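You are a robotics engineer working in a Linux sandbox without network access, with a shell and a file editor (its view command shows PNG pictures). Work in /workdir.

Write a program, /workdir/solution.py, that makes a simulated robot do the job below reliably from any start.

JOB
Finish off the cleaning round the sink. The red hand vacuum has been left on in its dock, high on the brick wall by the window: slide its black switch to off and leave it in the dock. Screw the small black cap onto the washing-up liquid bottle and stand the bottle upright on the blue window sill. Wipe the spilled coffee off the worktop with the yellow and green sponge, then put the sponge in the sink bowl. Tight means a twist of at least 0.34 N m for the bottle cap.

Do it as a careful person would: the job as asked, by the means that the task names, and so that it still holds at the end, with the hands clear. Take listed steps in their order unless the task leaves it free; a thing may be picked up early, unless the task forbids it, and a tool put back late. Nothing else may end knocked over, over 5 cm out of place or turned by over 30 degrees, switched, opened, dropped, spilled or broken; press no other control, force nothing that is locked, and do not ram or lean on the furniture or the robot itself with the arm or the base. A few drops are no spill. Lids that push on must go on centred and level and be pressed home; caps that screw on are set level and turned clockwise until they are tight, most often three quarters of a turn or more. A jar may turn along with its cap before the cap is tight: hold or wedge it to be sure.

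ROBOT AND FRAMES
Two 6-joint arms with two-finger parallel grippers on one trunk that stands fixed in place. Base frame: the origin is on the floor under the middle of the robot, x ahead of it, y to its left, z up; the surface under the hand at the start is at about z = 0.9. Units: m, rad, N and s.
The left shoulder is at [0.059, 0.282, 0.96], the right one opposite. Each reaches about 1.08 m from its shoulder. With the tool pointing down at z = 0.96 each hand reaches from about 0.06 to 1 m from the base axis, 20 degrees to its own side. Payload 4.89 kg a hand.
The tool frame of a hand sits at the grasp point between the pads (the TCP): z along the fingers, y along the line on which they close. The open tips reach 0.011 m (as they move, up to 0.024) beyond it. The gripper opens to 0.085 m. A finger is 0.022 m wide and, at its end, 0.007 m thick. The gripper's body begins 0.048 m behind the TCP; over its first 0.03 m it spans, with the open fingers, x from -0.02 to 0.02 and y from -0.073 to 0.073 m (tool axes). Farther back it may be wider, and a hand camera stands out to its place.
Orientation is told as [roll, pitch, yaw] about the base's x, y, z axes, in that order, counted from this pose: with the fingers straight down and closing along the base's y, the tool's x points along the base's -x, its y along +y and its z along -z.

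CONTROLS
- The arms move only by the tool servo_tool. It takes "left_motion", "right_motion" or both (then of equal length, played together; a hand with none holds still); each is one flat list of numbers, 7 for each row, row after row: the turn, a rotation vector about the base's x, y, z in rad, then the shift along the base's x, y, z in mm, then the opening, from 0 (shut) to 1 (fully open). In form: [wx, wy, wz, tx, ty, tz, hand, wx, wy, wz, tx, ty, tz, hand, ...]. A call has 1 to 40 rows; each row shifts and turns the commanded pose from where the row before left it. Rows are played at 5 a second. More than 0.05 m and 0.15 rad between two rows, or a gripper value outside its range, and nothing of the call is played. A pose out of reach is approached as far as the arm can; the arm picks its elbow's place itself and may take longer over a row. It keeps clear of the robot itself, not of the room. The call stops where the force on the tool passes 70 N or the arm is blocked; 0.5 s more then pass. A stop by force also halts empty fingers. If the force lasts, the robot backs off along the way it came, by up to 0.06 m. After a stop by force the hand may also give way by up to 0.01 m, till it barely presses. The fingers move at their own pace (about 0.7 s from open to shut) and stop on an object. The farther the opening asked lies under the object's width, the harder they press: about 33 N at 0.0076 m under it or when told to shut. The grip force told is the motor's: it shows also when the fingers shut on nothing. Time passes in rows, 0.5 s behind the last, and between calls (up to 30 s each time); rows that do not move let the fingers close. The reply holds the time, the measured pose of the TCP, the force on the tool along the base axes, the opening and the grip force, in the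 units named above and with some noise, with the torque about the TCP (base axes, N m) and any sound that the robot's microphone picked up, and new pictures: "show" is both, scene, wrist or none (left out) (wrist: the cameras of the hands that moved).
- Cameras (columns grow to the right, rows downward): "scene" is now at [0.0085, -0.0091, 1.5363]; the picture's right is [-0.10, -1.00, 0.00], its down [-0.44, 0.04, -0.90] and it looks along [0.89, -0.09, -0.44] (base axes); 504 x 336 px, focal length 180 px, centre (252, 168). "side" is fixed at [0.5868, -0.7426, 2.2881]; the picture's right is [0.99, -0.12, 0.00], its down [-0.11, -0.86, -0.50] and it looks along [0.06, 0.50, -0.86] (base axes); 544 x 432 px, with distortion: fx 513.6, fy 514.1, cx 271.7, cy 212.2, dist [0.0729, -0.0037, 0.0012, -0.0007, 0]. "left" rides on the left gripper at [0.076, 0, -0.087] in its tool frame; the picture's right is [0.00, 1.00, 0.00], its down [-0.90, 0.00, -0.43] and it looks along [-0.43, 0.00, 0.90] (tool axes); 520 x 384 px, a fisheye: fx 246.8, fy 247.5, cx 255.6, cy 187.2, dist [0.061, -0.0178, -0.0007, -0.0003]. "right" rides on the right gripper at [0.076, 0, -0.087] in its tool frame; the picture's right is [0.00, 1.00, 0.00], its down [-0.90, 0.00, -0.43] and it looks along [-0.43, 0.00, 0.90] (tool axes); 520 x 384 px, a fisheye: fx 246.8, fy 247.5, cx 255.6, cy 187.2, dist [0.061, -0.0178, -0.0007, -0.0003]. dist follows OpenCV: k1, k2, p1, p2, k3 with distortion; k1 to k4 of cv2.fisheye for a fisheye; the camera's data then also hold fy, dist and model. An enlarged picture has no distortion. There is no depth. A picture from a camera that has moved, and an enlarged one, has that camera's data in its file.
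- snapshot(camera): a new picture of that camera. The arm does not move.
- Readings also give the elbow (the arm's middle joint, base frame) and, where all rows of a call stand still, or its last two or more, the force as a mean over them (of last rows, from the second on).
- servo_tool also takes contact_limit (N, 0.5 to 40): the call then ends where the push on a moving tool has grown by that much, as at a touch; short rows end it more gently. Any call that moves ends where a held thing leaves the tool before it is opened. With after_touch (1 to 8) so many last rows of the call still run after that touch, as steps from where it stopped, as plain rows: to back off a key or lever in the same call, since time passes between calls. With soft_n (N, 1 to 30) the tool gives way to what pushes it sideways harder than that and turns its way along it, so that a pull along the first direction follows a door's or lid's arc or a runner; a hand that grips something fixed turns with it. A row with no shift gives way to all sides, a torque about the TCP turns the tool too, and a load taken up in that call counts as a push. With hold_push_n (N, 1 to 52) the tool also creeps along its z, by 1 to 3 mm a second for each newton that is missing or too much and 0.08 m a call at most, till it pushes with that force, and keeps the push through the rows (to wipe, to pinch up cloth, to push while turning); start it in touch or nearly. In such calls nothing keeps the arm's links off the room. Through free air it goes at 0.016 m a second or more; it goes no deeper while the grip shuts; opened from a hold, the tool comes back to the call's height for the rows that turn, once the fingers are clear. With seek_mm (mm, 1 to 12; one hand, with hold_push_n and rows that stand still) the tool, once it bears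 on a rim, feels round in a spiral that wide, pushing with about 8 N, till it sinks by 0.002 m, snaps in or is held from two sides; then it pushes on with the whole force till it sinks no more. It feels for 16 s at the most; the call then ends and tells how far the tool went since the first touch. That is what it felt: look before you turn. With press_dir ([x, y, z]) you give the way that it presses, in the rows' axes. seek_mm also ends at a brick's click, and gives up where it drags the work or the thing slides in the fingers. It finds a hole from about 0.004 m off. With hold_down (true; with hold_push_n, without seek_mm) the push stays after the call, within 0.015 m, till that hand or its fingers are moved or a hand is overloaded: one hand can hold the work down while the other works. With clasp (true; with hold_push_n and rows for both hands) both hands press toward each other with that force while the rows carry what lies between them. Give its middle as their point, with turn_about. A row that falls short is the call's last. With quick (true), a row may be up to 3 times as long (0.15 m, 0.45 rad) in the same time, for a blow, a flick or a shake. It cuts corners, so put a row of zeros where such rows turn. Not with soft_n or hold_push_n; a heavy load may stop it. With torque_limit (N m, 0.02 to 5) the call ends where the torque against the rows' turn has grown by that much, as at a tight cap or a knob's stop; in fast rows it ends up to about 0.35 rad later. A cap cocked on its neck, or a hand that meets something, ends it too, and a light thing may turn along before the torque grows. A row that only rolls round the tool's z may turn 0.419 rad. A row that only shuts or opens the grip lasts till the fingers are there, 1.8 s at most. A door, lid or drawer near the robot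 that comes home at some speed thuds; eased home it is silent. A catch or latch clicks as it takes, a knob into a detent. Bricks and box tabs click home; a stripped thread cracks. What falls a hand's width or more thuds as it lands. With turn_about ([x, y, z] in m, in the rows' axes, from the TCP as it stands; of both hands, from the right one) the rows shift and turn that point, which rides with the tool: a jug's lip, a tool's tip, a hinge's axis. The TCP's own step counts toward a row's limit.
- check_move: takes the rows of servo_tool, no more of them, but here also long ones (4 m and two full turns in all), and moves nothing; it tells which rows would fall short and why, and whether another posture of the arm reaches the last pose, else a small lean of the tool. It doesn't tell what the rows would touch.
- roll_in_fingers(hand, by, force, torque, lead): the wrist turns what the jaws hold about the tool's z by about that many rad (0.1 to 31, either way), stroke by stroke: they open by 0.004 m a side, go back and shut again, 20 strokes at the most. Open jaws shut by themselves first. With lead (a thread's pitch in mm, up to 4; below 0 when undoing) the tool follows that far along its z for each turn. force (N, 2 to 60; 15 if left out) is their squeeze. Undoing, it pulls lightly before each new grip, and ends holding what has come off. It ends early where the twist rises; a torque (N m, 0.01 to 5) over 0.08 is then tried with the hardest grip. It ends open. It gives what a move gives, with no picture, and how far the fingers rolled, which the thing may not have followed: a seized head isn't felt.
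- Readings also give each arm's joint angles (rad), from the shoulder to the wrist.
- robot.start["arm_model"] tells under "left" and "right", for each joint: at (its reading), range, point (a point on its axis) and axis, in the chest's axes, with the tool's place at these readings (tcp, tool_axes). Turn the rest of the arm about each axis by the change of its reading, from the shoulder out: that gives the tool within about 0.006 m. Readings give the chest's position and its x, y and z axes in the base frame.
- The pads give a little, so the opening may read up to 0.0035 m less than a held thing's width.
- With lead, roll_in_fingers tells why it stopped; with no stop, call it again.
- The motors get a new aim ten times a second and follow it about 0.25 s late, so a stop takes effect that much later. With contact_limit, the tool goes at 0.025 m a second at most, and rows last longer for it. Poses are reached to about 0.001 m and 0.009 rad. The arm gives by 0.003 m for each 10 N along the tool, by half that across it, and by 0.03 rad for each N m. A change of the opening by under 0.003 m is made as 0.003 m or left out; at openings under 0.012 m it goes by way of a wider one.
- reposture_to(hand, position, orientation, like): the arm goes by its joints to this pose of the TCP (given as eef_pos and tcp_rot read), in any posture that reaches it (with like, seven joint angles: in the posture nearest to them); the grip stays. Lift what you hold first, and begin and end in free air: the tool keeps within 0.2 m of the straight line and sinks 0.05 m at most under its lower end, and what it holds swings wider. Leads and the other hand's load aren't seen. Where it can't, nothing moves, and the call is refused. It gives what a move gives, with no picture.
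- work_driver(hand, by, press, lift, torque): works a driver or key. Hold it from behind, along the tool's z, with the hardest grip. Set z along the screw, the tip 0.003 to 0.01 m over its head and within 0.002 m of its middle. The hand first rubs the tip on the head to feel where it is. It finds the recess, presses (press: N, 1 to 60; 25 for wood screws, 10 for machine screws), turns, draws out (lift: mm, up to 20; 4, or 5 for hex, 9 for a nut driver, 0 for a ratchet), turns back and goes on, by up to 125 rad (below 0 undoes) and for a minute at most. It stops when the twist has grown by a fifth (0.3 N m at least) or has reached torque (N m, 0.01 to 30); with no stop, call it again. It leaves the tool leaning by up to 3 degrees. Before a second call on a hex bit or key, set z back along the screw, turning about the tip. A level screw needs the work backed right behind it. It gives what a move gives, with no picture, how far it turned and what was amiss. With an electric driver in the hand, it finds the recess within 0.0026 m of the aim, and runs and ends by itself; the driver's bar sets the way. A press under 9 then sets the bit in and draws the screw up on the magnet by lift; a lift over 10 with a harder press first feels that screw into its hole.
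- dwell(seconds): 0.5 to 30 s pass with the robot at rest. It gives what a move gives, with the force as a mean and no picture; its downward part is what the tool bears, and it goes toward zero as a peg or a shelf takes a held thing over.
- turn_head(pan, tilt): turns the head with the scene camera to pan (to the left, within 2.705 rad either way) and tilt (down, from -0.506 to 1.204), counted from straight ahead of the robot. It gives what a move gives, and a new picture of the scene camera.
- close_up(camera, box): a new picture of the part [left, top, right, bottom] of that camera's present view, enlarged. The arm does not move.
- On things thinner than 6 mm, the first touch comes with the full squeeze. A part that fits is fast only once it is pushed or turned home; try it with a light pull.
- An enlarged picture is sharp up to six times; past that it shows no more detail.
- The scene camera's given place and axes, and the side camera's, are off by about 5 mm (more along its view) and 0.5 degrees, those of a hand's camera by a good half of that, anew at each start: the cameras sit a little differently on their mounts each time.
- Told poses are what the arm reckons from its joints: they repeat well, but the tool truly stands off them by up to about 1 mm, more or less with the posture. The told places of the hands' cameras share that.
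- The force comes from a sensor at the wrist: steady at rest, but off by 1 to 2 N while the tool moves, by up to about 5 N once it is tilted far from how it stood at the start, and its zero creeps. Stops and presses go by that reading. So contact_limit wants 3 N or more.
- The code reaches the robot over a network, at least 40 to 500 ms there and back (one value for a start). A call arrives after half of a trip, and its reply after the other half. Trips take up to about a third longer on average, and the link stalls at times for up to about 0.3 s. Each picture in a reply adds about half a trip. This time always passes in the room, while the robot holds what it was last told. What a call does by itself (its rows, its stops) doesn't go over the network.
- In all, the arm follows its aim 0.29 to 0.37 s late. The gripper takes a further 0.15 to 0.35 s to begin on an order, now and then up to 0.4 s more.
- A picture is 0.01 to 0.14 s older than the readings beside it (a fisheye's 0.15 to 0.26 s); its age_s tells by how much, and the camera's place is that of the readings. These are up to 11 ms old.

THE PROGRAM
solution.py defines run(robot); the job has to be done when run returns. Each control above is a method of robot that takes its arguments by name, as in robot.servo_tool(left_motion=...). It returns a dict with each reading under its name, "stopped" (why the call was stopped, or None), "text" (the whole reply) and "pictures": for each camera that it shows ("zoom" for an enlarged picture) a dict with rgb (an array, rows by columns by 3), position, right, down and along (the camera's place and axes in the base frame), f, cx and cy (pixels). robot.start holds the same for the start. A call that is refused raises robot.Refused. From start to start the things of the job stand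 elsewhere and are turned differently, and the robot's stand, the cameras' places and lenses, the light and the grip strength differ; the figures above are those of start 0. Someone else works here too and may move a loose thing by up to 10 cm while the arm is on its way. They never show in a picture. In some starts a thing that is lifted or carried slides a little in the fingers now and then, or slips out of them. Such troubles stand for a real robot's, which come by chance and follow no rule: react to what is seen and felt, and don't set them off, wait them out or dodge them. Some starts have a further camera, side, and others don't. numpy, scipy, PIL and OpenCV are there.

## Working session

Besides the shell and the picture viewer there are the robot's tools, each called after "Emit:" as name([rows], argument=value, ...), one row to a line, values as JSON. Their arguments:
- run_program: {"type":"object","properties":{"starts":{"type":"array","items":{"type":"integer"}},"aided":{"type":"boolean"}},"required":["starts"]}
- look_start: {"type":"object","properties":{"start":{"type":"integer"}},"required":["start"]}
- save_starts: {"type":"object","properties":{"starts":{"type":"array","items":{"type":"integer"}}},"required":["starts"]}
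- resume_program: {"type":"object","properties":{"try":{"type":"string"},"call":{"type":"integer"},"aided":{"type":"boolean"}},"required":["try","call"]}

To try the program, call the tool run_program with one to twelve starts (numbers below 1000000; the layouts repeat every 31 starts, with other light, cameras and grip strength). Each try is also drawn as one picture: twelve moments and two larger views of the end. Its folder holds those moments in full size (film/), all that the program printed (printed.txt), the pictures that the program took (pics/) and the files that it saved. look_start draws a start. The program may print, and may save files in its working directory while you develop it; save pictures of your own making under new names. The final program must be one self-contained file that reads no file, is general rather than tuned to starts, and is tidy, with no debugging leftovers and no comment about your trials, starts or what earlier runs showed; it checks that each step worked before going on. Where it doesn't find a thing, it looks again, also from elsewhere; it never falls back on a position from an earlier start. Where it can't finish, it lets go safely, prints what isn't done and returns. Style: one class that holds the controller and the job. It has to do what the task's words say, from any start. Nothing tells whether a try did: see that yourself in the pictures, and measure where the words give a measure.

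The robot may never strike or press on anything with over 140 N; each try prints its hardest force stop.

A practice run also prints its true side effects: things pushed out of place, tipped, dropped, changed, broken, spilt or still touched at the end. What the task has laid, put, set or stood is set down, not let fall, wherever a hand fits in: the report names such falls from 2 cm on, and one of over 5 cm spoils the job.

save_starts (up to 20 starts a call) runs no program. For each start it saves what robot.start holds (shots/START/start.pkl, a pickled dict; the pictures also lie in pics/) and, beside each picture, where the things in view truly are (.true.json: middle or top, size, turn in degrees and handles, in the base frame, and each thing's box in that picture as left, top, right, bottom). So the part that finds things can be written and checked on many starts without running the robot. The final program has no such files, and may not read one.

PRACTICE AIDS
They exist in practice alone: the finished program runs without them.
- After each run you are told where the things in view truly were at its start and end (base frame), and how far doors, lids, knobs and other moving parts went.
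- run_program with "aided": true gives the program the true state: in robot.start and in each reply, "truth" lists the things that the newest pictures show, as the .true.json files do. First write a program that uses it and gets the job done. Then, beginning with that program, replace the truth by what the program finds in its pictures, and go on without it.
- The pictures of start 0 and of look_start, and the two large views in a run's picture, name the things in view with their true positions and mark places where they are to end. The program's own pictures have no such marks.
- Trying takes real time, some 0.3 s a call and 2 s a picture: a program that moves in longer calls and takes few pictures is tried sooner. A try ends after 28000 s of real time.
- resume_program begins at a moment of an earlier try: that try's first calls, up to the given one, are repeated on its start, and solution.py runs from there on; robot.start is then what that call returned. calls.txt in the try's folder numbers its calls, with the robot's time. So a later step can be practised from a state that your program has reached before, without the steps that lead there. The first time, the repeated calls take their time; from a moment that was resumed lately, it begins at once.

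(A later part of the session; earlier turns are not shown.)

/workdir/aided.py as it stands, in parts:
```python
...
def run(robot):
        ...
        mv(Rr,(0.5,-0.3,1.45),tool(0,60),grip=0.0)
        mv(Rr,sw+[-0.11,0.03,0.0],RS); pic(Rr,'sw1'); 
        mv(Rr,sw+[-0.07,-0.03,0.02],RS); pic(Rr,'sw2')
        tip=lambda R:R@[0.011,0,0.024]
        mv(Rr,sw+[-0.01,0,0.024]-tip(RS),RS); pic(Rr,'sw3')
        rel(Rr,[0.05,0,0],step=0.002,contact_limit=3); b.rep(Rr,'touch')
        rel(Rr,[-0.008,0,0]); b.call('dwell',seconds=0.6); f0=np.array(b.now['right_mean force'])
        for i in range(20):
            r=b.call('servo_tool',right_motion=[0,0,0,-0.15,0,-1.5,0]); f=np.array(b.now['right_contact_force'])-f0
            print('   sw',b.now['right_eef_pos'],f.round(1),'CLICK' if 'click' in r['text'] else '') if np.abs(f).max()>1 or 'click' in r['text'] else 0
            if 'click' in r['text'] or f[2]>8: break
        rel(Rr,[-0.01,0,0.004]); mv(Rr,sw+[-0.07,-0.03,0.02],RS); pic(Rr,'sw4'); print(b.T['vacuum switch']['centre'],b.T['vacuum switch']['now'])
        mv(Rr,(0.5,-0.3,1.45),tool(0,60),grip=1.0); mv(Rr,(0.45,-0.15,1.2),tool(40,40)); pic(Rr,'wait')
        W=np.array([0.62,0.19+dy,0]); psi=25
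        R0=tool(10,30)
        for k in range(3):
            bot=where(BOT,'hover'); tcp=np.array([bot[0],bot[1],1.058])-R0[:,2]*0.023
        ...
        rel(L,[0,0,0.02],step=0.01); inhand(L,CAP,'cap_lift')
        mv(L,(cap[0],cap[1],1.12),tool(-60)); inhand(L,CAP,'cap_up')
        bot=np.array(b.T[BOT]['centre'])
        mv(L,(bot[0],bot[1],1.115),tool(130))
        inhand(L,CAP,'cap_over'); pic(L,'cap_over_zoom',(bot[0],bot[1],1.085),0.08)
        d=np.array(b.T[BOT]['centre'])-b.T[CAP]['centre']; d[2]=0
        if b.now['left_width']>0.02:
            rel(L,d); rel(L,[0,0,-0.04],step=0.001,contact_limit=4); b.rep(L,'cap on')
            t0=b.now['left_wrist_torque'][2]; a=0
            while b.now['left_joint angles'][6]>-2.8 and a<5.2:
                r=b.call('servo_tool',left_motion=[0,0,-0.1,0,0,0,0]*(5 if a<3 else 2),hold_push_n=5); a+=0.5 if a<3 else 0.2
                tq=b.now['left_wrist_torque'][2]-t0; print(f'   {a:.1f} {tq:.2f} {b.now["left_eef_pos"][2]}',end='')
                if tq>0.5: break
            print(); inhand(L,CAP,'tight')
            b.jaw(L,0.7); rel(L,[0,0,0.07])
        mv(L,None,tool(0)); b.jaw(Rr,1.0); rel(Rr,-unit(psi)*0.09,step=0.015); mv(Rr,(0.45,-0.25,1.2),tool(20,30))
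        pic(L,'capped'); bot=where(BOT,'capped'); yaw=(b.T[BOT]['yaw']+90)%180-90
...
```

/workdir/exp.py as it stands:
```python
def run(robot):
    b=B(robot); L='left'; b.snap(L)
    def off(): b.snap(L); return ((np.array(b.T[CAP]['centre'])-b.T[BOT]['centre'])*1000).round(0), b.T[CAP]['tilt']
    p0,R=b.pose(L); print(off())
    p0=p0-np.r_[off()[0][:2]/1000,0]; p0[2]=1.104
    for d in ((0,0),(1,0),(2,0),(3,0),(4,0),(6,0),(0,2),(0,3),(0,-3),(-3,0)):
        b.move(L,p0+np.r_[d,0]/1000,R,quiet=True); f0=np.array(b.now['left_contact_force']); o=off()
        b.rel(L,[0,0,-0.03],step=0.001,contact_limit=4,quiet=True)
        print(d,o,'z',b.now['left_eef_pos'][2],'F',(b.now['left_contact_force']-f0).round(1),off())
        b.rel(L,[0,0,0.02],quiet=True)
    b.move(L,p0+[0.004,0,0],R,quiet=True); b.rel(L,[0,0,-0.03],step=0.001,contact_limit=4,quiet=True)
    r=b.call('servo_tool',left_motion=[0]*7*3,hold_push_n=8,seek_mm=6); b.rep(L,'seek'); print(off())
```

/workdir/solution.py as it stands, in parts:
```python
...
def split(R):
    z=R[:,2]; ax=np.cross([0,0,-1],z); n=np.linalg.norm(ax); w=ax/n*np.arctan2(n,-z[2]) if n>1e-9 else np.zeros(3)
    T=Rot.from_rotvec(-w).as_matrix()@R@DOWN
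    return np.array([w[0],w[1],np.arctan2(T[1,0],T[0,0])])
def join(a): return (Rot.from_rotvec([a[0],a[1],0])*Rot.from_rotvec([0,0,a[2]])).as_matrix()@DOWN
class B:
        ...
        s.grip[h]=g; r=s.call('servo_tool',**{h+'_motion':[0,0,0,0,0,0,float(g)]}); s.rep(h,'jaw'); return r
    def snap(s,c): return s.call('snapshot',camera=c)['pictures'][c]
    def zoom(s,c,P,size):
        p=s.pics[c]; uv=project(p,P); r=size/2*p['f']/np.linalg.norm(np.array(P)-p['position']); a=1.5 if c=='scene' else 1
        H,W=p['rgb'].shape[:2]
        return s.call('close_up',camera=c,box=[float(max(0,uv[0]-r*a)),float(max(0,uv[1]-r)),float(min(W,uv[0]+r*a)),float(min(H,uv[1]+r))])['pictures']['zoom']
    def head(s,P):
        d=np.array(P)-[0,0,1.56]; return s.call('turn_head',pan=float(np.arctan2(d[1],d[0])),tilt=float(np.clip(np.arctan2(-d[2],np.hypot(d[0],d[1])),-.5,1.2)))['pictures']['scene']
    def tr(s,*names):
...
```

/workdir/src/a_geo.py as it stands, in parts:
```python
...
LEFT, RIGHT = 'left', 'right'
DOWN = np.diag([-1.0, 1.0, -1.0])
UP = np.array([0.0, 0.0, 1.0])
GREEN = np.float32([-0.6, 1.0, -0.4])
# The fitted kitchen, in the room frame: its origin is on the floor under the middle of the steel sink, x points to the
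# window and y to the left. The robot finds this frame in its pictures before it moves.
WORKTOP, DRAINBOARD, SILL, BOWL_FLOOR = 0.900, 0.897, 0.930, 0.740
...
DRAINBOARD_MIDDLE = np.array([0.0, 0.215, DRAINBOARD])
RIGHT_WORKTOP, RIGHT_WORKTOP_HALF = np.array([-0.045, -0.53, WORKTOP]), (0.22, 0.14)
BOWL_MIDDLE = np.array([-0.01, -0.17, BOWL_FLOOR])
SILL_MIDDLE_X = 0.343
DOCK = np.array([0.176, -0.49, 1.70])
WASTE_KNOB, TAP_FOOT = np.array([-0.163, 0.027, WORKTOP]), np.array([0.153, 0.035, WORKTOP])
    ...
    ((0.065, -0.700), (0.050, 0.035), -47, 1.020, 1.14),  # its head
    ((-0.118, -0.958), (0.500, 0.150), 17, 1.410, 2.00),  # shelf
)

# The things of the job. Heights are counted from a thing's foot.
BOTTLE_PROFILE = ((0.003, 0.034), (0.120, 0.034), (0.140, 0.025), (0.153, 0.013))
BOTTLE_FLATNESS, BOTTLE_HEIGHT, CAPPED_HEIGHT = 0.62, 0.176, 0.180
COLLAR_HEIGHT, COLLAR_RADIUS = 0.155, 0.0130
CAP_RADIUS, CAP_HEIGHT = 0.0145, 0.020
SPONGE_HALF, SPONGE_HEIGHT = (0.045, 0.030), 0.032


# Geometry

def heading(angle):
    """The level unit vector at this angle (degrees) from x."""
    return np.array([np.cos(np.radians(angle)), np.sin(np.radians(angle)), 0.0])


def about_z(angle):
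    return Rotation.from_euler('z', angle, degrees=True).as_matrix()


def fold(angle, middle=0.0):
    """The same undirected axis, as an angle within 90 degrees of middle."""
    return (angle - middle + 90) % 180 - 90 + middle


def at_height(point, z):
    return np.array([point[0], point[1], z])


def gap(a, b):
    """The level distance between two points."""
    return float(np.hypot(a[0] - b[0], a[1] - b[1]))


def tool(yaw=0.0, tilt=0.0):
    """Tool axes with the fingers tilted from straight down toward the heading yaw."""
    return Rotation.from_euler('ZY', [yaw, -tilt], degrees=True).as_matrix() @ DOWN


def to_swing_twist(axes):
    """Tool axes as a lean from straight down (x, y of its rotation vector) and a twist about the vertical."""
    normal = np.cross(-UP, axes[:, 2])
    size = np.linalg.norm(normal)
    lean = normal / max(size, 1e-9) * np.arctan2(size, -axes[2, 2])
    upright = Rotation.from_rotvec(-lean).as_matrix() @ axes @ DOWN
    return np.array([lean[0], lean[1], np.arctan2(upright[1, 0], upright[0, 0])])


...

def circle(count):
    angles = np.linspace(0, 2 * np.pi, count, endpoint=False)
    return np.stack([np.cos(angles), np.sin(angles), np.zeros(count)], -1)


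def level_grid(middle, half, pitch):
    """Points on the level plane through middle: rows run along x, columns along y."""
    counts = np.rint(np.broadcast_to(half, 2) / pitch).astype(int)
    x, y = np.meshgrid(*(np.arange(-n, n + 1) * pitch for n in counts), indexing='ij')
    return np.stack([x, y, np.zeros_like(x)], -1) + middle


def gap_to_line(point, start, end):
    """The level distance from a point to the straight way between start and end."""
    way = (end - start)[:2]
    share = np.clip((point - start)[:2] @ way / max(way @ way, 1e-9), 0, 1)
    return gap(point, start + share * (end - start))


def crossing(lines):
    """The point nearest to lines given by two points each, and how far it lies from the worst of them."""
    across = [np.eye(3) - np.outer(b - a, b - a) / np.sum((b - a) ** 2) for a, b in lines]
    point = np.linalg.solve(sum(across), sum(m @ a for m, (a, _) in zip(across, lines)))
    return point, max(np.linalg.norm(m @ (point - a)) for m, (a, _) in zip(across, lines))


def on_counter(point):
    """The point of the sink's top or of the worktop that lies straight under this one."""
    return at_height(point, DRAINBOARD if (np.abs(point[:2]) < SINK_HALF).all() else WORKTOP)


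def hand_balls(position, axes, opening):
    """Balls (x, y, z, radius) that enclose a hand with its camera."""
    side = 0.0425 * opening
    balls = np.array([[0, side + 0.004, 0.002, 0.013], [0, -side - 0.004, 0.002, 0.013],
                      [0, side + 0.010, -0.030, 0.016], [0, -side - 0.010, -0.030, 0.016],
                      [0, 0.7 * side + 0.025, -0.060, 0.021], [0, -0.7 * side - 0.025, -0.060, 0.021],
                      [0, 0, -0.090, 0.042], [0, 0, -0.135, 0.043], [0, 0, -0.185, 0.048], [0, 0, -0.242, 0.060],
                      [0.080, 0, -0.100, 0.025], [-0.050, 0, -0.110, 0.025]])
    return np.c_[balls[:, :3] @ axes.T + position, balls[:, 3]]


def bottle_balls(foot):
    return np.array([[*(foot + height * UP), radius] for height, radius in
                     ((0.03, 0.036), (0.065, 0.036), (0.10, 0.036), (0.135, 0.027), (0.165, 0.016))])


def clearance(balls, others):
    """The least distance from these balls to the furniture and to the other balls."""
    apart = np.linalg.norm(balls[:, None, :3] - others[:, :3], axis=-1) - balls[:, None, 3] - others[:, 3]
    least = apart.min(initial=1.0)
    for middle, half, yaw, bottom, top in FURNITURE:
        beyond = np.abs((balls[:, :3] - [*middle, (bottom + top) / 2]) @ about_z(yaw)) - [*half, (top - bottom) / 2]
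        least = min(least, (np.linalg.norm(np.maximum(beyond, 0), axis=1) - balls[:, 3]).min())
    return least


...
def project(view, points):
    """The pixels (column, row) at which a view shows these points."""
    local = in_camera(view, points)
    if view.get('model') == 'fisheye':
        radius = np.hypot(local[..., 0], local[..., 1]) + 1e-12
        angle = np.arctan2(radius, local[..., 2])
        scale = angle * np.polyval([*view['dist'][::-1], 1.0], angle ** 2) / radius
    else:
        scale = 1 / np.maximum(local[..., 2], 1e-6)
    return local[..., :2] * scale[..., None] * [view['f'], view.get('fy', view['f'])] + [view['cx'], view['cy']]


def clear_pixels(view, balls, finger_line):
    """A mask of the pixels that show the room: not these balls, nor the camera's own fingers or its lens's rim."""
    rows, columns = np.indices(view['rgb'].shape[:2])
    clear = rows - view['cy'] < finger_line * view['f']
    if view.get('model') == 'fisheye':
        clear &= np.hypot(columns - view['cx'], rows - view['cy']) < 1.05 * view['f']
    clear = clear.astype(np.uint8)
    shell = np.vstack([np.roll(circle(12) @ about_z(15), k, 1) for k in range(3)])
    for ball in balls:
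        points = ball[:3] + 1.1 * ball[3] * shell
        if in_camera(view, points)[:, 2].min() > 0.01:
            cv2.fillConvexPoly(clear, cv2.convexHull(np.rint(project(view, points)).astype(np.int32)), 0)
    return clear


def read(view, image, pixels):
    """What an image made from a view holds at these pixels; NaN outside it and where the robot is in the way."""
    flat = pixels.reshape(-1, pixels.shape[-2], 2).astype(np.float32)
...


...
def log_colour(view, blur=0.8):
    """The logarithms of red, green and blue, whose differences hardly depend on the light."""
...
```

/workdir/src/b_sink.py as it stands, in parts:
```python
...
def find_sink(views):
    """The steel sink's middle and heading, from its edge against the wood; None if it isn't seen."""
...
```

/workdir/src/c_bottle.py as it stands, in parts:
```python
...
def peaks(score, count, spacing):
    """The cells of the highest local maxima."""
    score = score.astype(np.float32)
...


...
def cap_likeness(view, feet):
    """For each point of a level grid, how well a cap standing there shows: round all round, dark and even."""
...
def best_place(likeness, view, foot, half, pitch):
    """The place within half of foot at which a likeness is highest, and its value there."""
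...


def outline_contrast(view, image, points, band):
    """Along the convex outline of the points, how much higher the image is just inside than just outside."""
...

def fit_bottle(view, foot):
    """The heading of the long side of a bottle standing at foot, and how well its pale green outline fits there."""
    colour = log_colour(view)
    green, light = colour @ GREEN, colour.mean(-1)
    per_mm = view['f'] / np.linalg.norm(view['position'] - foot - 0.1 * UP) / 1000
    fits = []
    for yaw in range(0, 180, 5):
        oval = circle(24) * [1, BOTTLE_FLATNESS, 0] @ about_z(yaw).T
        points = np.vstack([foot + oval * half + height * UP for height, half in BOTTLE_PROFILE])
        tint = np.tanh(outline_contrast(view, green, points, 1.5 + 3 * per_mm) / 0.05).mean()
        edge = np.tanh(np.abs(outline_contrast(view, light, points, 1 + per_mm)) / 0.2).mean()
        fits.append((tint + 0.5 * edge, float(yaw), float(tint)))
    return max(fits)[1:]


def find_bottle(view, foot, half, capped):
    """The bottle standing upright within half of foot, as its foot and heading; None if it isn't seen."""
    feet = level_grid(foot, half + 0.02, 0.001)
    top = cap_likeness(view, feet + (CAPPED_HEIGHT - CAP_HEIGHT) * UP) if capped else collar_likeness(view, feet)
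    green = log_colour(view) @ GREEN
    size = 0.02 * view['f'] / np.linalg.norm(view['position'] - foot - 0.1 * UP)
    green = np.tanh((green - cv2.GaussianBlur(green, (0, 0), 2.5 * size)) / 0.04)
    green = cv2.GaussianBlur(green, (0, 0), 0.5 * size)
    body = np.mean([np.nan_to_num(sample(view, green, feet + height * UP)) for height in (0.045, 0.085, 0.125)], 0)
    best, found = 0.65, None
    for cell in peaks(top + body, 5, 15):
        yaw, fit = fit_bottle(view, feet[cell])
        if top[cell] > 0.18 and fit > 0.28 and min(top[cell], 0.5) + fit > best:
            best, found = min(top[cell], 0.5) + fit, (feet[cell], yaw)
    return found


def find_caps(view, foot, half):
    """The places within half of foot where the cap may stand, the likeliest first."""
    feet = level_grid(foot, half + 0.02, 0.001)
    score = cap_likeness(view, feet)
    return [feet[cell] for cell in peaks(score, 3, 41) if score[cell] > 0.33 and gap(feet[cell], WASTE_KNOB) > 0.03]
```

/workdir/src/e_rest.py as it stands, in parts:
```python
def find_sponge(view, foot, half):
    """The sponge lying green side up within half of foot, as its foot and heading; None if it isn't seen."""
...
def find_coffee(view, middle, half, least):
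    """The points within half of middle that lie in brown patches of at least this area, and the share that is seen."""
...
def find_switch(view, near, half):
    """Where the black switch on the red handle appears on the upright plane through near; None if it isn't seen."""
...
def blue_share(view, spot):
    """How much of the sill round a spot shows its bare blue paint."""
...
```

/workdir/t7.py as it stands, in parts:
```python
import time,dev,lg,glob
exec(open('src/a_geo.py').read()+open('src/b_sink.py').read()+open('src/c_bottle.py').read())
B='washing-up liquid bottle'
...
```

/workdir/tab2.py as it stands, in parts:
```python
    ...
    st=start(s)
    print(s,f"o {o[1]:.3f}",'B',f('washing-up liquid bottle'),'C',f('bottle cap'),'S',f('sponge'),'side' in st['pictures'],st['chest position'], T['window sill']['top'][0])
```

```bash
cd /workdir && grep -n "seek" exp.py | head; python3 - <<'E'
import re
s=open('src/a_geo.py').read()
a=s.index('def to_swing_twist'); b=s.index('def circle')
s=s[:a]+'''def pose_at(position, yaw=0.0, tilt=0.0):
    """A hand's pose as five numbers: the place of its TCP, then yaw and tilt as for tool."""
    return np.r_[position, yaw, tilt]


def offset(pose, up=0.0, back=0.0):
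    return pose + pose_at(up * UP - back * heading(pose[3]))


def rotation_vector(matrix):
    return Rotation.from_matrix(matrix).as_rotvec()


'''+s[b:]
s=s.replace('''    ((-0.118, -0.958), (0.500, 0.150), 17, 1.410, 2.00),  # shelf
''','''    ((-0.118, -0.958), (0.500, 0.150), 17, 1.410, 2.00),  # shelf
    ((0.260, -0.490), (0.110, 0.070), 0, 1.490, 2.00),   # vacuum
''')
a=s.index('def hand_balls')
s=s[:a]+'''def arm_chain(model, angles):
    """An arm's joint points and joint axes and its tool's place and axes at these angles, in the chest's frame."""
    turn, shift, points, spins = np.eye(3), np.zeros(3), [], []
    for point, axis, change in zip(np.array(model['point']), np.array(model['axis']), np.subtract(angles, model['at'])):
        points.append(turn @ point + shift)
        spins.append(turn @ axis)
        joint = cv2.Rodrigues(axis * change)[0]
        shift, turn = shift + turn @ (point - joint @ point), turn @ joint
    return np.array(points), np.array(spins), turn @ model['tcp'] + shift, turn @ np.transpose(model['tool_axes'])


def joint_points(model, position, axes, yaw):
    """Where an arm's joints lie with its tool so placed, in the chest's frame; None if that is out of reach."""
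    angles = np.array(model['at'])
    angles[-1] += np.radians(yaw) * model['axis'][-1][2]
    for _ in range(60):
        points, spins, tcp, tool_axes = arm_chain(model, angles)
        error = np.r_[position - tcp, 0.3 * rotation_vector(axes @ tool_axes.T)]
        if np.linalg.norm(error) < 0.001:
            return points
        slopes = np.c_[np.cross(spins, tcp - points), 0.3 * spins]
        step = np.linalg.solve(slopes @ slopes.T + 1e-4 * np.eye(len(angles)), slopes @ error)
        angles = np.clip(angles + step * min(1, 0.3 / np.abs(step).max()), *np.transpose(model['range']))
    return None


def link_balls(joints):
    """Balls (x, y, z, radius) that enclose an arm's forearm and wrist."""
    elbow, first, second, third = joints[3:]
    middles = np.vstack([np.linspace(elbow, first, 7), np.linspace(first, second, 3)[1:], (second + third) / 2, third])
    return np.c_[middles, np.full(len(middles), 0.058)]


'''+s[a:].replace('''def hand_balls(position, axes, opening):
    """Balls (x, y, z, radius) that enclose a hand with its camera."""''','''def hand_balls(pose, opening):
    """Balls that enclose a hand with its camera."""''').replace('balls[:, :3] @ axes.T + position','balls[:, :3] @ tool(*pose[3:]).T + pose[:3]')
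s=s.replace('''def clearance(balls, others):
    """The least distance from these balls to the furniture and to the other balls."""
''','''def clearance(balls, others):
    """The least distance from these balls to the furniture and to the other balls."""
    others = np.reshape(others, (-1, 4))
''')
a=s.index('def clear_pixels'); b=s.index("    if view.get('model') == 'fisheye':\n        clear &=")
s=s[:a]+'''def clear_pixels(view, balls, opening=None):
    """A mask of the pixels that show the room: not these balls, nor a hand camera's own fingers at this opening."""
    rows, columns = np.indices(view['rgb'].shape[:2])
    down, across = (rows - view['cy']) / view['f'], np.abs(columns - view['cx']) / view['f']
    clear = np.ones(rows.shape, bool)
    if opening is not None:
        clear = (down < 0.07 + 0.05 * opening) | ((across < 0.4 * (opening - 0.3)) & (down < 0.58))
'''+s[b:].replace("clear &= np.hypot(columns - view['cx'], rows - view['cy']) < 1.05 * view['f']","clear &= np.hypot(down, across) < 1.05")
open('src/a_geo.py','w').write(s)

s=open('src/c_bottle.py').read()
a=s.index('def fit_bottle'); b=s.index('def find_bottle')
s=s[:a]+'''def fit_bottle(view, stands):
    """Of these stands (foot, heading of the long side), the one whose pale green outline fits best, and how well."""
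    colour = log_colour(view)
    green, light = colour @ GREEN, colour.mean(-1)
    tints, edges = np.zeros((2, len(stands)))
    for index, (foot, yaw) in enumerate(stands):
        per_mm = view['f'] / np.linalg.norm(view['position'] - foot - 0.1 * UP) / 1000
        oval = circle(24) * [1, BOTTLE_FLATNESS, 0] @ about_z(yaw).T
        points = np.vstack([foot + oval * half + height * UP for height, half in BOTTLE_PROFILE])
        tints[index] = np.tanh(outline_contrast(view, green, points, 1.5 + 3 * per_mm) / 0.05).mean()
        edges[index] = np.tanh(np.abs(outline_contrast(view, light, points, 1 + per_mm)) / 0.2).mean()
    best = np.argmax(tints + 0.5 * edges)
    return stands[best], float(tints[best])


def bottle_stands_at(view, foot, yaw):
    """Whether a view from the side shows the bottle upright at this place."""
    across = heading(yaw + 90)
    return fit_bottle(view, [(foot + step * across, yaw) for step in np.linspace(-0.008, 0.008, 9)])[1] > 0.3


'''+s[b:]
s=s.replace('''        yaw, fit = fit_bottle(view, feet[cell])
''','''        stand, fit = fit_bottle(view, [(feet[cell], yaw) for yaw in range(0, 180, 5)])
''').replace("min(top[cell], 0.5) + fit, (feet[cell], yaw)","min(top[cell], 0.5) + fit, stand")
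a=s.index('def find_caps')
s=s[:a]+'''def find_cap(view, foot, half, least):
    """The cap standing within half of foot, as its foot and a heading; None if nothing is at least so like it."""
    feet = level_grid(foot, half + 0.02, 0.001)
    score = cap_likeness(view, feet)
    for cell in peaks(score, 3, 41):
        if score[cell] > least and gap(feet[cell], WASTE_KNOB) > 0.03:
            return on_counter(feet[cell]), 0.0
    return None
'''
open('src/c_bottle.py','w').write(s)
E
cat > src/f_class.py <<'E'


# Grasps. Each gives the poses on the way in, the grasp itself last.

def neck_grasp(foot, yaw):
    grasp = pose_at(foot + NECK_HEIGHT * UP - FINGERTIP * tool(yaw, 30)[:, 2], yaw, 30)
    return [offset(grasp, up=0.09), offset(grasp, up=0.04), grasp]


def body_grasp(foot, yaw, tilt):
    grasp = offset(pose_at(foot, yaw, tilt), up=BODY_GRIP, back=0.006)
    return [offset(grasp, up=0.14, back=0.12), offset(grasp, back=0.08), grasp]


def cap_grasp(foot, yaw):
    grasp = pose_at(foot + CAP_GRIP * UP, yaw)
    return [offset(grasp, up=0.20), offset(grasp, up=0.08), grasp]


def sponge_grasp(foot, yaw, tilt):
    grasp = pose_at(foot + 0.007 * UP - (FINGERTIP - 0.001) * tool(yaw, tilt)[:, 2], yaw, tilt)
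    return [offset(grasp, up=0.19), offset(grasp, up=0.08), grasp]


def way_round(start, end, things):
    """The points of a short way over the drainboard on which the bottle misses these things (place, radius)."""
    def free(a, b):
        return all(gap_to_line(place, a, b) > min(radius + 0.048, gap(place, a) - 0.001, gap(place, b) - 0.001)
                   for place, radius in things)

    if free(start, end):
        return [end]
    corners = [corner for corner in level_grid(DRAINBOARD_MIDDLE, (0.20, 0.14), 0.02).reshape(-1, 3)
               if all(gap(place, corner) > radius + 0.05 for place, radius in things)
               and free(start, corner) and free(corner, end)]
    if not corners:
        raise Trouble('there is no free way for the bottle')
    return [min(corners, key=lambda corner: gap(start, corner) + gap(corner, end)), end]


class Trouble(Exception):
    """A step did not come out as it should."""


class SinkCleaner:
    """The robot's controls, in the room frame, and the job that is done with them."""

    def __init__(self, robot):
        self.robot, self.now = robot, dict(robot.start)
        self.origin, self.turn = np.zeros(3), np.eye(3)
        self.opening = {LEFT: 1.0, RIGHT: 1.0}

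    # Readings

    def call(self, name, **arguments):
        reply = getattr(self.robot, name)(**arguments)
        self.now.update(reply)
        return reply

    def to_room(self, points):
        return (np.asarray(points) - self.origin) @ self.turn

    def axes(self, hand):
        return self.turn.T @ Rotation.from_euler('xyz', self.now[f'{hand}_tcp_rot']).as_matrix() @ DOWN

    def pose(self, hand):
        _, closing, fingers = self.axes(hand).T
        yaw = np.degrees(np.arctan2(-closing[0], closing[1]))
        tilt = np.degrees(np.arctan2(fingers @ heading(yaw), -fingers[2]))
        return pose_at(self.to_room(self.now[f'{hand}_eef_pos']), yaw, tilt)

    def width(self, hand):
        return self.now[f'{hand}_width']

    def lifting_force(self, hand):
        """The upward force on a hand at rest."""
        return self.call('dwell', seconds=0.6)[f'{hand}_mean force'][2]

    # Room for the arms

    def chest(self):
        return self.to_room(self.now['chest position']), self.turn.T @ np.transpose(self.now['chest axes'])

    def arm_balls(self, hand):
        """Balls that enclose an arm as it stands."""
        middle, axes = self.chest()
        joints = arm_chain(self.robot.start['arm_model'][hand], self.now[f'{hand}_joint angles'])[0]
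        return np.vstack([link_balls(joints @ axes.T + middle), hand_balls(self.pose(hand), self.opening[hand])])

    def balls_at(self, hand, pose, opening):
        """Balls that would enclose an arm at a pose; None if that is out of reach."""
        middle, axes = self.chest()
        model = self.robot.start['arm_model'][hand]
        joints = joint_points(model, (pose[:3] - middle) @ axes, axes.T @ tool(*pose[3:]), pose[3])
        return None if joints is None else np.vstack([link_balls(joints @ axes.T + middle), hand_balls(pose, opening)])

    def room_at(self, hand, poses, opening, others=()):
        """The least clearance that an arm would have at these poses."""
        arms = [self.balls_at(hand, pose, opening) for pose in poses]
        return -1.0 if any(balls is None for balls in arms) else clearance(np.vstack(arms), others)

    @staticmethod
    def roomiest(choices, room):
        """The first of these choices that leaves plenty of room, or else the one that leaves the most."""
        most, best = 0.002, None
        for choice in choices:
            free = room(choice)
            if free > 0.015:
                return choice
            if free > most:
                most, best = free, choice
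        if best is None:
            raise Trouble('there is no room for the hand')
        return best

    # Motion

    def play(self, hand, steps, **options):
        """Plays steps, each a turn (rotation vector) and a shift."""
        rows = [[*self.turn @ turn, *self.turn @ shift * 1000, self.opening[hand]] for turn, shift in steps]
        return self.call('servo_tool', **{f'{hand}_motion': np.ravel(rows).tolist()}, **options)

    def move(self, hand, goal, step=0.04, **options):
        """Moves straight to a pose in steps of at most this length; tells whether the robot stopped on the way.

        A plain move eases in and out; one that feels its way, with options, goes at an even pace."""
        start, axes = self.pose(hand), self.axes(hand)
        way = goal - start
        count = int(max(np.linalg.norm(way[:3]) / step, np.hypot(*way[3:]) / 6.5) * (1.0 if options else 1.5)) + 1
        legs = -(-count // 40)
        shares = np.linspace(0, 1, -(-count // legs) + 1)
        if not options:
            shares = shares ** 2 * (3 - 2 * shares)
        for leg in range(legs):
            poses, steps = start + np.outer(leg + shares, way) / legs, []
            for before, after in zip(poses, poses[1:]):
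                steps.append((rotation_vector(tool(*after[3:]) @ axes.T), (after - before)[:3]))
                axes = tool(*after[3:])
            if self.play(hand, steps, **options)['stopped']:
                return True
        return False

    def go(self, hand, goal, step=0.04):
        """Moves through free air and makes sure that the hand got there."""
        if self.move(hand, goal, step):
            raise Trouble(f'the {hand} hand was stopped: {self.now["stopped"]}')
        miss = np.abs(self.pose(hand) - goal)
        if miss[:3].max() > 0.006 or miss[3:].max() > 3:
            raise Trouble(f'the {hand} hand fell short of its aim')

    def touch_down(self, hand, depth):
        """Lowers a hand gently by at most this depth; tells whether it met something."""
        return self.move(hand, offset(self.pose(hand), up=-depth), step=0.002, contact_limit=4)

    def grip(self, hand, opening):
        self.opening[hand] = opening
        self.play(hand, [(np.zeros(3), np.zeros(3))])

    def check_grip(self, hand, least, most, name):
        if not least < self.width(hand) < most:
            raise Trouble(f'the {name} is not in the fingers')

    def withdraw(self, hand):
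        """Opens a hand, draws it clear of what it held and takes it to its resting pose."""
        pose = self.pose(hand)
        sideways = pose[4] > 45
        if self.opening[hand] < 0.7:
            self.grip(hand, 1.0 if sideways or hand == RIGHT else 0.7)
        if sideways and pose[2] < 1.09:
            self.move(hand, offset(pose, back=0.09), step=0.025)
            self.move(hand, offset(pose, up=0.12, back=0.12))
        elif pose[2] < 1.125:
            self.move(hand, offset(pose, up=1.135 - pose[2]), step=0.025)
        self.opening[hand] = 1.0
        self.move(hand, REST[hand])

    # Looking

    def view(self, picture, camera, hidden=()):
        """A picture with its camera in the room frame, and a mask of where neither the robot nor hidden is in the way."""
        view = dict(picture, position=self.to_room(picture['position']))
        view.update({name: np.array(picture[name]) @ self.turn for name in ('right', 'down', 'along')})
        balls = [ball for hand in (LEFT, RIGHT) if hand != camera for ball in self.arm_balls(hand)]
        view['clear'] = clear_pixels(view, [*balls, *hidden], self.opening.get(camera))
        return view

    def look(self, camera, hidden=()):
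        return self.view(self.call('snapshot', camera=camera)['pictures'][camera], camera, hidden)

    def enlarge(self, camera, view, point, size):
        """A new view of this much round a point, from a camera that has not moved since it gave view."""
        middle, half = project(view, point), size / 2 * view['f'] / np.linalg.norm(point - view['position'])
        box = np.clip([middle - half, middle + half], 0, view['rgb'].shape[1::-1])
        return self.view(self.call('close_up', camera=camera, box=box.ravel().tolist())['pictures']['zoom'], camera)

    def look_with_head(self, pan, tilt):
        picture = self.call('turn_head', pan=float(pan), tilt=float(tilt))['pictures']['scene']
        return self.view(picture, 'scene')

    def search(self, hand, find, name, hidden=()):
        """Looks from one lookout after another until find gives something."""
        for lookout in LOOKOUTS[hand]:
            self.go(hand, lookout)
            found = find(self.look(hand, hidden))
            if found is not None:
                return found
        raise Trouble(f'the {name} was not found')

    def approach(self, hand, thing, grasp, find, name):
        """Takes a hand to its grasp of a thing (foot, heading), finding it anew at each pose on the way in."""
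        for index in range(2):
            self.go(hand, grasp(*thing)[index])
            seen = find(self.look(hand), thing[0], index)
            if seen is None or gap(seen[0], thing[0]) > 0.02:
                raise Trouble(f'the {name} is no longer where it was seen')
            thing = seen
        self.go(hand, grasp(*thing)[-1], step=0.02)
        return thing

    def find_room(self):
        """Fixes the room frame on the sink."""
        views = [self.view(self.robot.start['pictures'][camera], camera) for camera in ('scene', LEFT, RIGHT)]
        found = find_sink(views)
        for pan in (0.0, 0.35, -0.35):
            if found is None:
                views.append(self.look_with_head(pan, 0.75))
                found = find_sink(views)
        if found is None:
            raise Trouble('the sink was not found')
        self.origin, self.turn = found[0], about_z(found[1])

    # The vacuum

    def spot_switch(self):
        """Roughly where the switch is, by the head's camera."""
        way = self.turn @ DOCK + self.origin - self.robot.start['pictures']['scene']['position']
        for aside in (0.0, 0.3, -0.3):
            view = self.look_with_head(np.arctan2(way[1], way[0]) + aside, -0.1)
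            found = find_switch(self.enlarge('scene', view, DOCK, 0.3), DOCK, 0.1)
            if found is not None:
                return found
        raise Trouble('the switch was not found')

    def sight_switch(self, lookout, near):
        """The line from the right hand's camera to the switch, as two points."""
        self.go(RIGHT, lookout)
        view = self.look(RIGHT)
        found = find_switch(view, near, 0.03)
        if found is None:
            raise Trouble('the switch is not seen from near by')
        return view['position'], found

    def slide_switch(self, switch):
        """Feels for the handle over the switch and wipes the shut fingertips down it; tells whether it clicked."""
        tip = tool(*POINTING) @ [0.011, 0.0, 0.024]
        self.go(RIGHT, pose_at(switch + [-0.012, 0.0, 0.026] - tip, *POINTING))
        if not self.move(RIGHT, self.pose(RIGHT) + pose_at([0.045, 0.0, 0.0]), step=0.002, contact_limit=3):
            raise Trouble('the handle of the vacuum was not felt')
        self.go(RIGHT, self.pose(RIGHT) - pose_at([0.008, 0.0, 0.0]))
        idle, clicked = self.lifting_force(RIGHT), False
        for _ in range(24):
            reply = self.play(RIGHT, [(np.zeros(3), np.array([-0.00015, 0.0, -0.0015]))])
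            clicked = 'click' in reply['text']
            if clicked or reply['stopped'] or reply['right_contact_force'][2] - idle > 15:
                break
        self.go(RIGHT, offset(self.pose(RIGHT), up=0.004, back=0.012))
        return clicked

    def switch_off_vacuum(self):
        near = self.spot_switch()
        self.opening[RIGHT] = 0.0
        self.go(RIGHT, UNDER_DOCK)
        try:
            aside, ahead = (pose_at(near + shift, *POINTING) for shift in ([-0.12, 0.07, 0.0], [-0.08, -0.04, 0.02]))
            sights = [self.sight_switch(aside, near), self.sight_switch(ahead, near)]
            switch, miss = crossing(sights)
            if miss > 0.005 or abs(switch[0] - near[0]) > 0.03:
                raise Trouble('the views of the switch do not agree')
            clicked = self.slide_switch(switch)
            drop = sights[1][1][2] - self.sight_switch(ahead, near)[1][2]
            if drop < (0.003 if clicked else 0.006):
                raise Trouble('the switch has not moved down')
        finally:
            self.move(RIGHT, offset(self.pose(RIGHT), back=0.04))
            self.move(RIGHT, UNDER_DOCK)

    # The bottle

    def search_bottle(self, capped):
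        foot, yaw = self.search(LEFT, lambda view: find_bottle(view, DRAINBOARD_MIDDLE, 0.27, capped), 'bottle')
        return on_counter(foot), yaw

    def bottle_from_above(self, foot, capped):
        """The bottle as the left hand, which is over it, sees it within 3 cm of foot."""
        found = find_bottle(self.look(LEFT), foot, 0.03, capped)
        if found is None:
            raise Trouble('the bottle is no longer where it was')
        return found

    def cap_room(self, cap, yaw, others):
        """The room for the left hand to take the cap with this yaw, and with a quarter turn less."""
        poses = [cap_grasp(cap, yaw - turn)[-1] for turn in (0, 45, 90)] + cap_grasp(cap, yaw - 90)[:2]
        return self.room_at(LEFT, poses, 0.7, others)

    def work_room(self, spot, yaw, cap):
        """The room for both hands to work on the bottle at this spot, held along yaw, and to fetch the cap."""
        hold = body_grasp(spot, yaw, 65)
        room = min(gap(spot, cap) - 0.08, self.room_at(RIGHT, hold, 1.0, [*cap + 0.01 * UP, 0.018]),
                   self.room_at(LEFT, [pose_at(spot + 0.185 * UP, turn) for turn in range(-150, 151, 60)], 0.7))
        if room > 0:
            others = np.vstack([bottle_balls(spot), self.balls_at(RIGHT, hold[-1], 0.5)])
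            room = min(room, max(self.cap_room(cap, turn, others) for turn in CAP_YAWS))
        return room

    def lift_bottle(self, height, idle):
        """Lifts the left hand a little; tells whether it then bears the bottle."""
        self.go(LEFT, offset(self.pose(LEFT), up=height), step=0.006)
        return self.lifting_force(LEFT) < idle - 1.0

    def shift_bottle(self, bottle, spot, facing, cap):
        """Moves the open bottle by its neck, just clear of the top, to a spot, and turns its long side to facing."""
        turn = fold(facing - bottle[1])
        yaw = self.roomiest(
            sorted(range(-50, 71, 10), key=lambda yaw: abs(yaw - 10) + 0.9 * abs(yaw + turn - 10)),
            lambda yaw: self.room_at(LEFT, neck_grasp(bottle[0], yaw) + neck_grasp(spot, yaw + turn), 0.7))
        self.opening[LEFT] = 0.7
        foot, long_side = self.approach(LEFT, bottle, lambda foot, _: neck_grasp(foot, yaw),
                                        lambda view, foot, _: find_bottle(view, foot, 0.03, False), 'bottle')
        turn = fold(facing - long_side, turn)
        way = way_round(foot, spot, ((cap, CAP_RADIUS), (WASTE_KNOB, 0.018), (TAP_FOOT, 0.03)))
        idle = self.lifting_force(LEFT)
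        self.grip(LEFT, 0.0)
        self.check_grip(LEFT, 0.008, 0.032, 'bottle')
        try:
            if not self.lift_bottle(0.009, idle):
                raise Trouble('the bottle did not come up')
            for point in way:
                self.go(LEFT, neck_grasp(at_height(point, foot[2] + 0.009), yaw)[-1], step=0.015)
            self.go(LEFT, neck_grasp(at_height(spot, foot[2] + 0.009), yaw + turn)[-1])
        finally:
            self.touch_down(LEFT, 0.016)
        self.grip(LEFT, 0.7)
        self.go(LEFT, offset(self.pose(LEFT), up=0.07), step=0.025)

    def hold_bottle(self, spot, facing):
        """Takes hold of the bottle's body with the right hand while the left looks on from above; gives its foot."""
        self.go(LEFT, pose_at(spot + 0.255 * UP))
        foot, long_side = self.bottle_from_above(spot, False)
        if abs(fold(long_side - facing)) > 30:
            raise Trouble('the bottle stands askew')
        for pose in body_grasp(foot, facing, 65)[:2]:
            self.go(RIGHT, pose)
        if gap(self.bottle_from_above(foot, False)[0], foot) > 0.008:
            raise Trouble('the bottle has been moved')
        self.go(RIGHT, body_grasp(foot, facing, 65)[-1], step=0.02)
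        self.grip(RIGHT, 0.0)
        self.check_grip(RIGHT, 0.033, 0.052, 'bottle')
        return foot

    def measure_neck(self, foot):
        """The bottle's axis, seen with the hand turned both ways so that the error of the camera's mount cancels."""
        seen = []
        for yaw in (90, -90):
            self.go(LEFT, pose_at(foot + 0.233 * UP, yaw))
            view = self.enlarge(LEFT, self.look(LEFT), foot + COLLAR_HEIGHT * UP, 0.07)
            place, likeness = best_place(collar_likeness, view, foot, 0.012, 0.00025)
            if likeness < 0.18:
                raise Trouble('the neck of the bottle is not seen')
            seen.append(place)
        return np.mean(seen, 0)

    def take_cap(self, cap, bottle):
        """Picks the cap up, after centring it between the fingers from two sides; gives where it stood."""
        others = np.vstack([bottle_balls(bottle), self.arm_balls(RIGHT)])
        yaw = self.roomiest(CAP_YAWS, lambda yaw: self.cap_room(cap, yaw, others))
        self.opening[LEFT] = 0.7
        cap, _ = self.approach(LEFT, (cap, 0.0), lambda foot, _: cap_grasp(foot, yaw - 90),
                               lambda view, foot, near: find_cap(view, foot, 0.02, 0.22 if near else 0.4), 'cap')
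        self.grip(LEFT, 0.0)
        self.check_grip(LEFT, 0.02, 0.034, 'cap')
        self.grip(LEFT, 0.6)
        self.go(LEFT, cap_grasp(cap, yaw)[-1])
        self.grip(LEFT, 0.0)
        self.check_grip(LEFT, 0.025, 0.031, 'cap')
        return cap_grasp(cap, yaw)

    def seat_cap(self, foot):
        """Sets the cap down over the neck, feeling round for it where the cap lands on the rim."""
        seated = foot[2] + CAPPED_HEIGHT - CAP_HEIGHT + CAP_GRIP + 0.003
        self.go(LEFT, pose_at(at_height(foot, seated + 0.04), SCREW_YAWS[0]))
        self.go(LEFT, pose_at(at_height(foot, seated + 0.02), SCREW_YAWS[0]), step=0.015)
        if not self.touch_down(LEFT, 0.034):
            raise Trouble('the cap did not meet the neck')
        if self.pose(LEFT)[2] > seated + 0.004:
            self.play(LEFT, [(np.zeros(3), np.zeros(3))] * 3, hold_push_n=8, seek_mm=6)
        self.check_grip(LEFT, 0.025, 0.031, 'cap')
        return self.pose(LEFT)[2] < seated + 0.007

    def twist_cap(self, angle):
        """Turns the cap clockwise by this angle (rad), pressing lightly on it; gives the twist that it then takes."""
        count = int(abs(angle) / 0.11) + 1
        reply = self.play(LEFT, [(-angle / count * UP, np.zeros(3))] * count, hold_push_n=5)
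        self.check_grip(LEFT, 0.025, 0.031, 'cap')
        return reply['left_wrist_torque'][2]

    def screw_cap(self):
        """Turns the cap until it is tight; tells whether it ran down its thread before that."""
        idle, twist, turned = self.twist_cap(0.0), 0.0, 0.0
        while twist < TIGHT and turned < 4 * np.pi:
            if self.pose(LEFT)[3] < SCREW_YAWS[1]:
                self.grip(LEFT, 0.6)
                self.go(LEFT, pose_at(self.pose(LEFT)[:3], SCREW_YAWS[0]))
                self.grip(LEFT, 0.0)
            angle = 0.3 if twist < 0.1 else 0.06
            twist, turned = self.twist_cap(angle) - idle, turned + angle
        if twist >= TIGHT and turned < 2.0:
            self.twist_cap(-turned)
        return twist >= TIGHT and turned >= 2.0

    def cap_bottle(self):
        bottle = self.search_bottle(capped=False)
        cap, _ = self.search(LEFT, lambda view: find_cap(view, DRAINBOARD_MIDDLE, 0.27, 0.48), 'cap',
                             bottle_balls(bottle[0]))
        spot, facing = self.roomiest(WORK_SPOTS, lambda choice: self.work_room(*choice, cap))
        if gap(bottle[0], spot) > 0.012 or abs(fold(bottle[1] - facing)) > 15:
            self.shift_bottle(bottle, spot, facing, cap)
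        foot = self.measure_neck(self.hold_bottle(spot, facing))
        above, near, grasp = self.take_cap(cap, foot)
        try:
            self.go(LEFT, above, step=0.03)
            for _ in range(3):
                if self.seat_cap(foot) and self.screw_cap():
                    return
                self.go(LEFT, offset(self.pose(LEFT), up=0.03), step=0.01)
            raise Trouble('the cap does not run on its thread')
        except Trouble:
            if self.width(LEFT) > 0.02:
                for pose in (offset(self.pose(LEFT), up=0.02), above, offset(grasp, up=0.012)):
                    self.move(LEFT, pose)
                self.touch_down(LEFT, 0.025)
            raise

    def free_spot_on_sill(self):
        """A spot on the sill that the left hand's camera shows to be bare."""
        for lookout in SILL_LOOKOUTS:
            self.go(LEFT, lookout)
            view = self.look(LEFT)
            for spot in SILL_SPOTS:
                if blue_share(view, spot) > 0.7:
                    return spot
        raise Trouble('no free spot is seen on the sill')

    def stand_bottle_on_sill(self):
        spot = self.free_spot_on_sill()
        foot, _ = self.search_bottle(capped=True)
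        self.go(LEFT, pose_at(foot + 0.27 * UP))
        foot, long_side = self.bottle_from_above(foot, True)
        yaw = self.roomiest(fold(long_side) + np.array([0, -15, 15, -30, 30]),
                            lambda yaw: self.room_at(LEFT, body_grasp(foot, yaw, 60), 1.0))
        above, before, grasp = body_grasp(foot, yaw, 60)
        self.go(LEFT, above)
        self.go(LEFT, before)
        if not bottle_stands_at(self.look(LEFT), foot, long_side):
            raise Trouble('the bottle has been moved')
        self.go(LEFT, grasp, step=0.02)
        idle = self.lifting_force(LEFT)
        self.grip(LEFT, 0.0)
        self.check_grip(LEFT, 0.033, 0.052, 'bottle')
        try:
            if not (self.lift_bottle(0.013, idle) or self.lift_bottle(0.013, idle)):
                raise Trouble('the bottle did not come up')
            self.carry_to_sill(foot, spot)
        finally:
            self.touch_down(LEFT, 0.07)
        self.grip(LEFT, 1.0)
        self.go(LEFT, offset(self.pose(LEFT), back=0.1), step=0.025)
        if not bottle_stands_at(self.look(LEFT), spot, 0.0):
            raise Trouble('the bottle is not seen standing on the sill')

    def carry_to_sill(self, foot, spot):
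        """Carries the bottle, which stood at foot, low over the counter and then up over a spot on the sill."""
        height = self.pose(LEFT)[2]
        before = spot - [0.11, 0.0, 0.0]
        for point in (*way_round(foot, before - [0.13, 0.0, 0.0], ((WASTE_KNOB, 0.018), (TAP_FOOT, 0.06))), before):
            self.go(LEFT, offset(pose_at(at_height(point, height), 0, 60), back=0.006), step=0.025)
        self.go(LEFT, offset(self.pose(LEFT), up=SILL - foot[2] + 0.012), step=0.015)
        over = offset(pose_at(at_height(spot, self.pose(LEFT)[2]), 0, 60), back=0.006)
        if self.move(LEFT, over, step=0.005, contact_limit=4):
            self.move(LEFT, pose_at(at_height(before, over[2]), 0, 60), step=0.015)
            raise Trouble('the bottle did not clear the edge of the sill')

    # The sponge

    def take_sponge(self):
        """Picks the sponge up from the worktop, unless it is in the right hand already."""
        if self.opening[RIGHT] == SPONGE_GRIP and self.width(RIGHT) > 0.02:
            return
        foot, long_side = self.search(RIGHT, lambda view: find_sponge(view, RIGHT_WORKTOP, 0.25), 'sponge')
        yaw, tilt = self.roomiest([(fold(long_side, middle), tilt) for tilt in (0, 15, 30) for middle in (0, -60, 60)],
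                                  lambda choice: self.room_at(RIGHT, sponge_grasp(foot, *choice), 1.0))
        self.approach(RIGHT, (foot, long_side), lambda foot, long_side: sponge_grasp(foot, fold(long_side, yaw), tilt),
                      lambda view, foot, _: find_sponge(view, foot, 0.03), 'sponge')
        self.grip(RIGHT, SPONGE_GRIP)
        self.go(RIGHT, offset(self.pose(RIGHT), up=0.025), step=0.012)
        self.check_sponge()

    def check_sponge(self):
        if self.width(RIGHT) < 0.085 * SPONGE_GRIP + 0.001 and self.now['right_grasp_force'] < 4:
            raise Trouble('the sponge is not in the fingers')

    def sponge_pose(self, place, up):
        """The right hand's pose that holds the sponge, lying along x, this far over a place."""
        return offset(sponge_grasp(place, 0.0, round(self.pose(RIGHT)[4] / 15) * 15)[-1], up=up)

    def look_for_coffee(self, middle, half, least):
        """The coffee round middle, as the right hand sees it past the sponge, and the share of the top that it sees."""
        pose = self.pose(RIGHT)
        sponge = [[*pose[:3] + step * heading(pose[3]) - 0.022 * UP, 0.034] for step in (-0.025, 0.0, 0.025)]
        return find_coffee(self.look(RIGHT, sponge), middle, half, least)

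    def wipe(self, coffee):
        """Wipes to and fro over these points, in lanes that overlap."""
        low, high = coffee.min(0), coffee.max(0)
        ends = [high[0] + 0.025, low[0] - 0.02]
        lanes = np.linspace(high[1] - 0.01, low[1] + 0.01, int((high[1] - low[1]) / 0.028) + 1)
        places = [np.array([ends[(lane + end) % 2], y, WORKTOP]) for lane, y in enumerate(lanes) for end in (0, 1)]
        self.go(RIGHT, self.sponge_pose(places[0], 0.02), step=0.03)
        if not self.touch_down(RIGHT, 0.035):
            raise Trouble('the sponge did not meet the worktop')
        for place in places[1:]:
            goal = self.sponge_pose(place, 0.0)
            goal[2] = self.pose(RIGHT)[2]
            if self.move(RIGHT, goal, step=0.01, hold_push_n=6, press_dir=[0.0, 0.0, -1.0]):
                raise Trouble(f'the wiping was stopped: {self.now["stopped"]}')
        self.go(RIGHT, offset(self.pose(RIGHT), up=0.03), step=0.015)
        self.check_sponge()

    def wipe_coffee(self):
        def spill(view):
            points, _ = find_coffee(view, RIGHT_WORKTOP, RIGHT_WORKTOP_HALF, 3e-4)
            return points if len(points) else None

        coffee = self.search(RIGHT, spill, 'coffee')
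        middle = (coffee.min(0) + coffee.max(0)) / 2
        self.take_sponge()
        try:
            for _ in range(4):
                self.wipe(coffee)
                self.go(RIGHT, self.sponge_pose(middle + [0.09, 0.0, 0.0], 0.16))
                coffee, seen = self.look_for_coffee(middle, 0.075, 6e-5)
                if not len(coffee):
                    return
            raise Trouble('some coffee is left')
        except Trouble:
            self.put_sponge_down()
            raise

    def put_sponge_down(self):
        """Sets the sponge down on what lies under it, if it is still held."""
        if self.now['right_grasp_force'] > 4:
            self.touch_down(RIGHT, 0.3)

    def put_sponge_in_bowl(self):
        self.take_sponge()
        try:
            self.go(RIGHT, self.sponge_pose(at_height(BOWL_SPOT, WORKTOP), 0.04), step=0.03)
            self.go(RIGHT, self.sponge_pose(BOWL_SPOT, 0.02), step=0.025)
        finally:
            self.put_sponge_down()
        self.grip(RIGHT, 0.9)
        self.go(RIGHT, self.sponge_pose(BOWL_SPOT, 0.25), step=0.03)
        if find_sponge(self.look(RIGHT), BOWL_SPOT, 0.06) is None:
            raise Trouble('the sponge is not seen in the bowl')

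    # The job

    def attempt(self, step, undone, tries=5, keep_hold=False):
        """Tries a step until it works, each time from a fresh look and with free hands; tells whether it did."""
        for _ in range(tries):
            try:
                step()
                trouble = None
            except (Trouble, self.robot.Refused) as error:
                trouble = error
            if trouble or not keep_hold:
                self.withdraw(LEFT)
                self.withdraw(RIGHT)
            if not trouble:
                return True
        print(f'Not done: {undone} ({trouble}).')
        return False

    def do_job(self):
        if not self.attempt(self.find_room, 'the whole job', tries=1, keep_hold=True):
            return
        self.attempt(self.switch_off_vacuum, 'switching the vacuum off', tries=3)
        if self.attempt(self.cap_bottle, 'capping the bottle and standing it on the sill'):
            self.attempt(self.stand_bottle_on_sill, 'standing the bottle on the sill')
        self.attempt(self.wipe_coffee, 'wiping up the coffee', keep_hold=True)
        self.attempt(self.put_sponge_in_bowl, 'putting the sponge in the bowl')


def run(robot):
    SinkCleaner(robot).do_job()
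E
python3 - <<'E'
s=open('/workdir/src/a_geo.py').read()
s=s.replace('''BOWL_MIDDLE = np.array([-0.01, -0.17, BOWL_FLOOR])
SILL_MIDDLE_X = 0.343
''','''BOWL_SPOT = np.array([-0.031, -0.222, BOWL_FLOOR])
SILL_SPOTS = [np.array([0.343, y, SILL]) for y in (0.208, 0.18, 0.24)]
''')
s=s.replace('''SPONGE_HALF, SPONGE_HEIGHT = (0.045, 0.030), 0.032
''','''SPONGE_HALF, SPONGE_HEIGHT = (0.045, 0.030), 0.032

# How they are handled. Poses are x, y, z, yaw and tilt.
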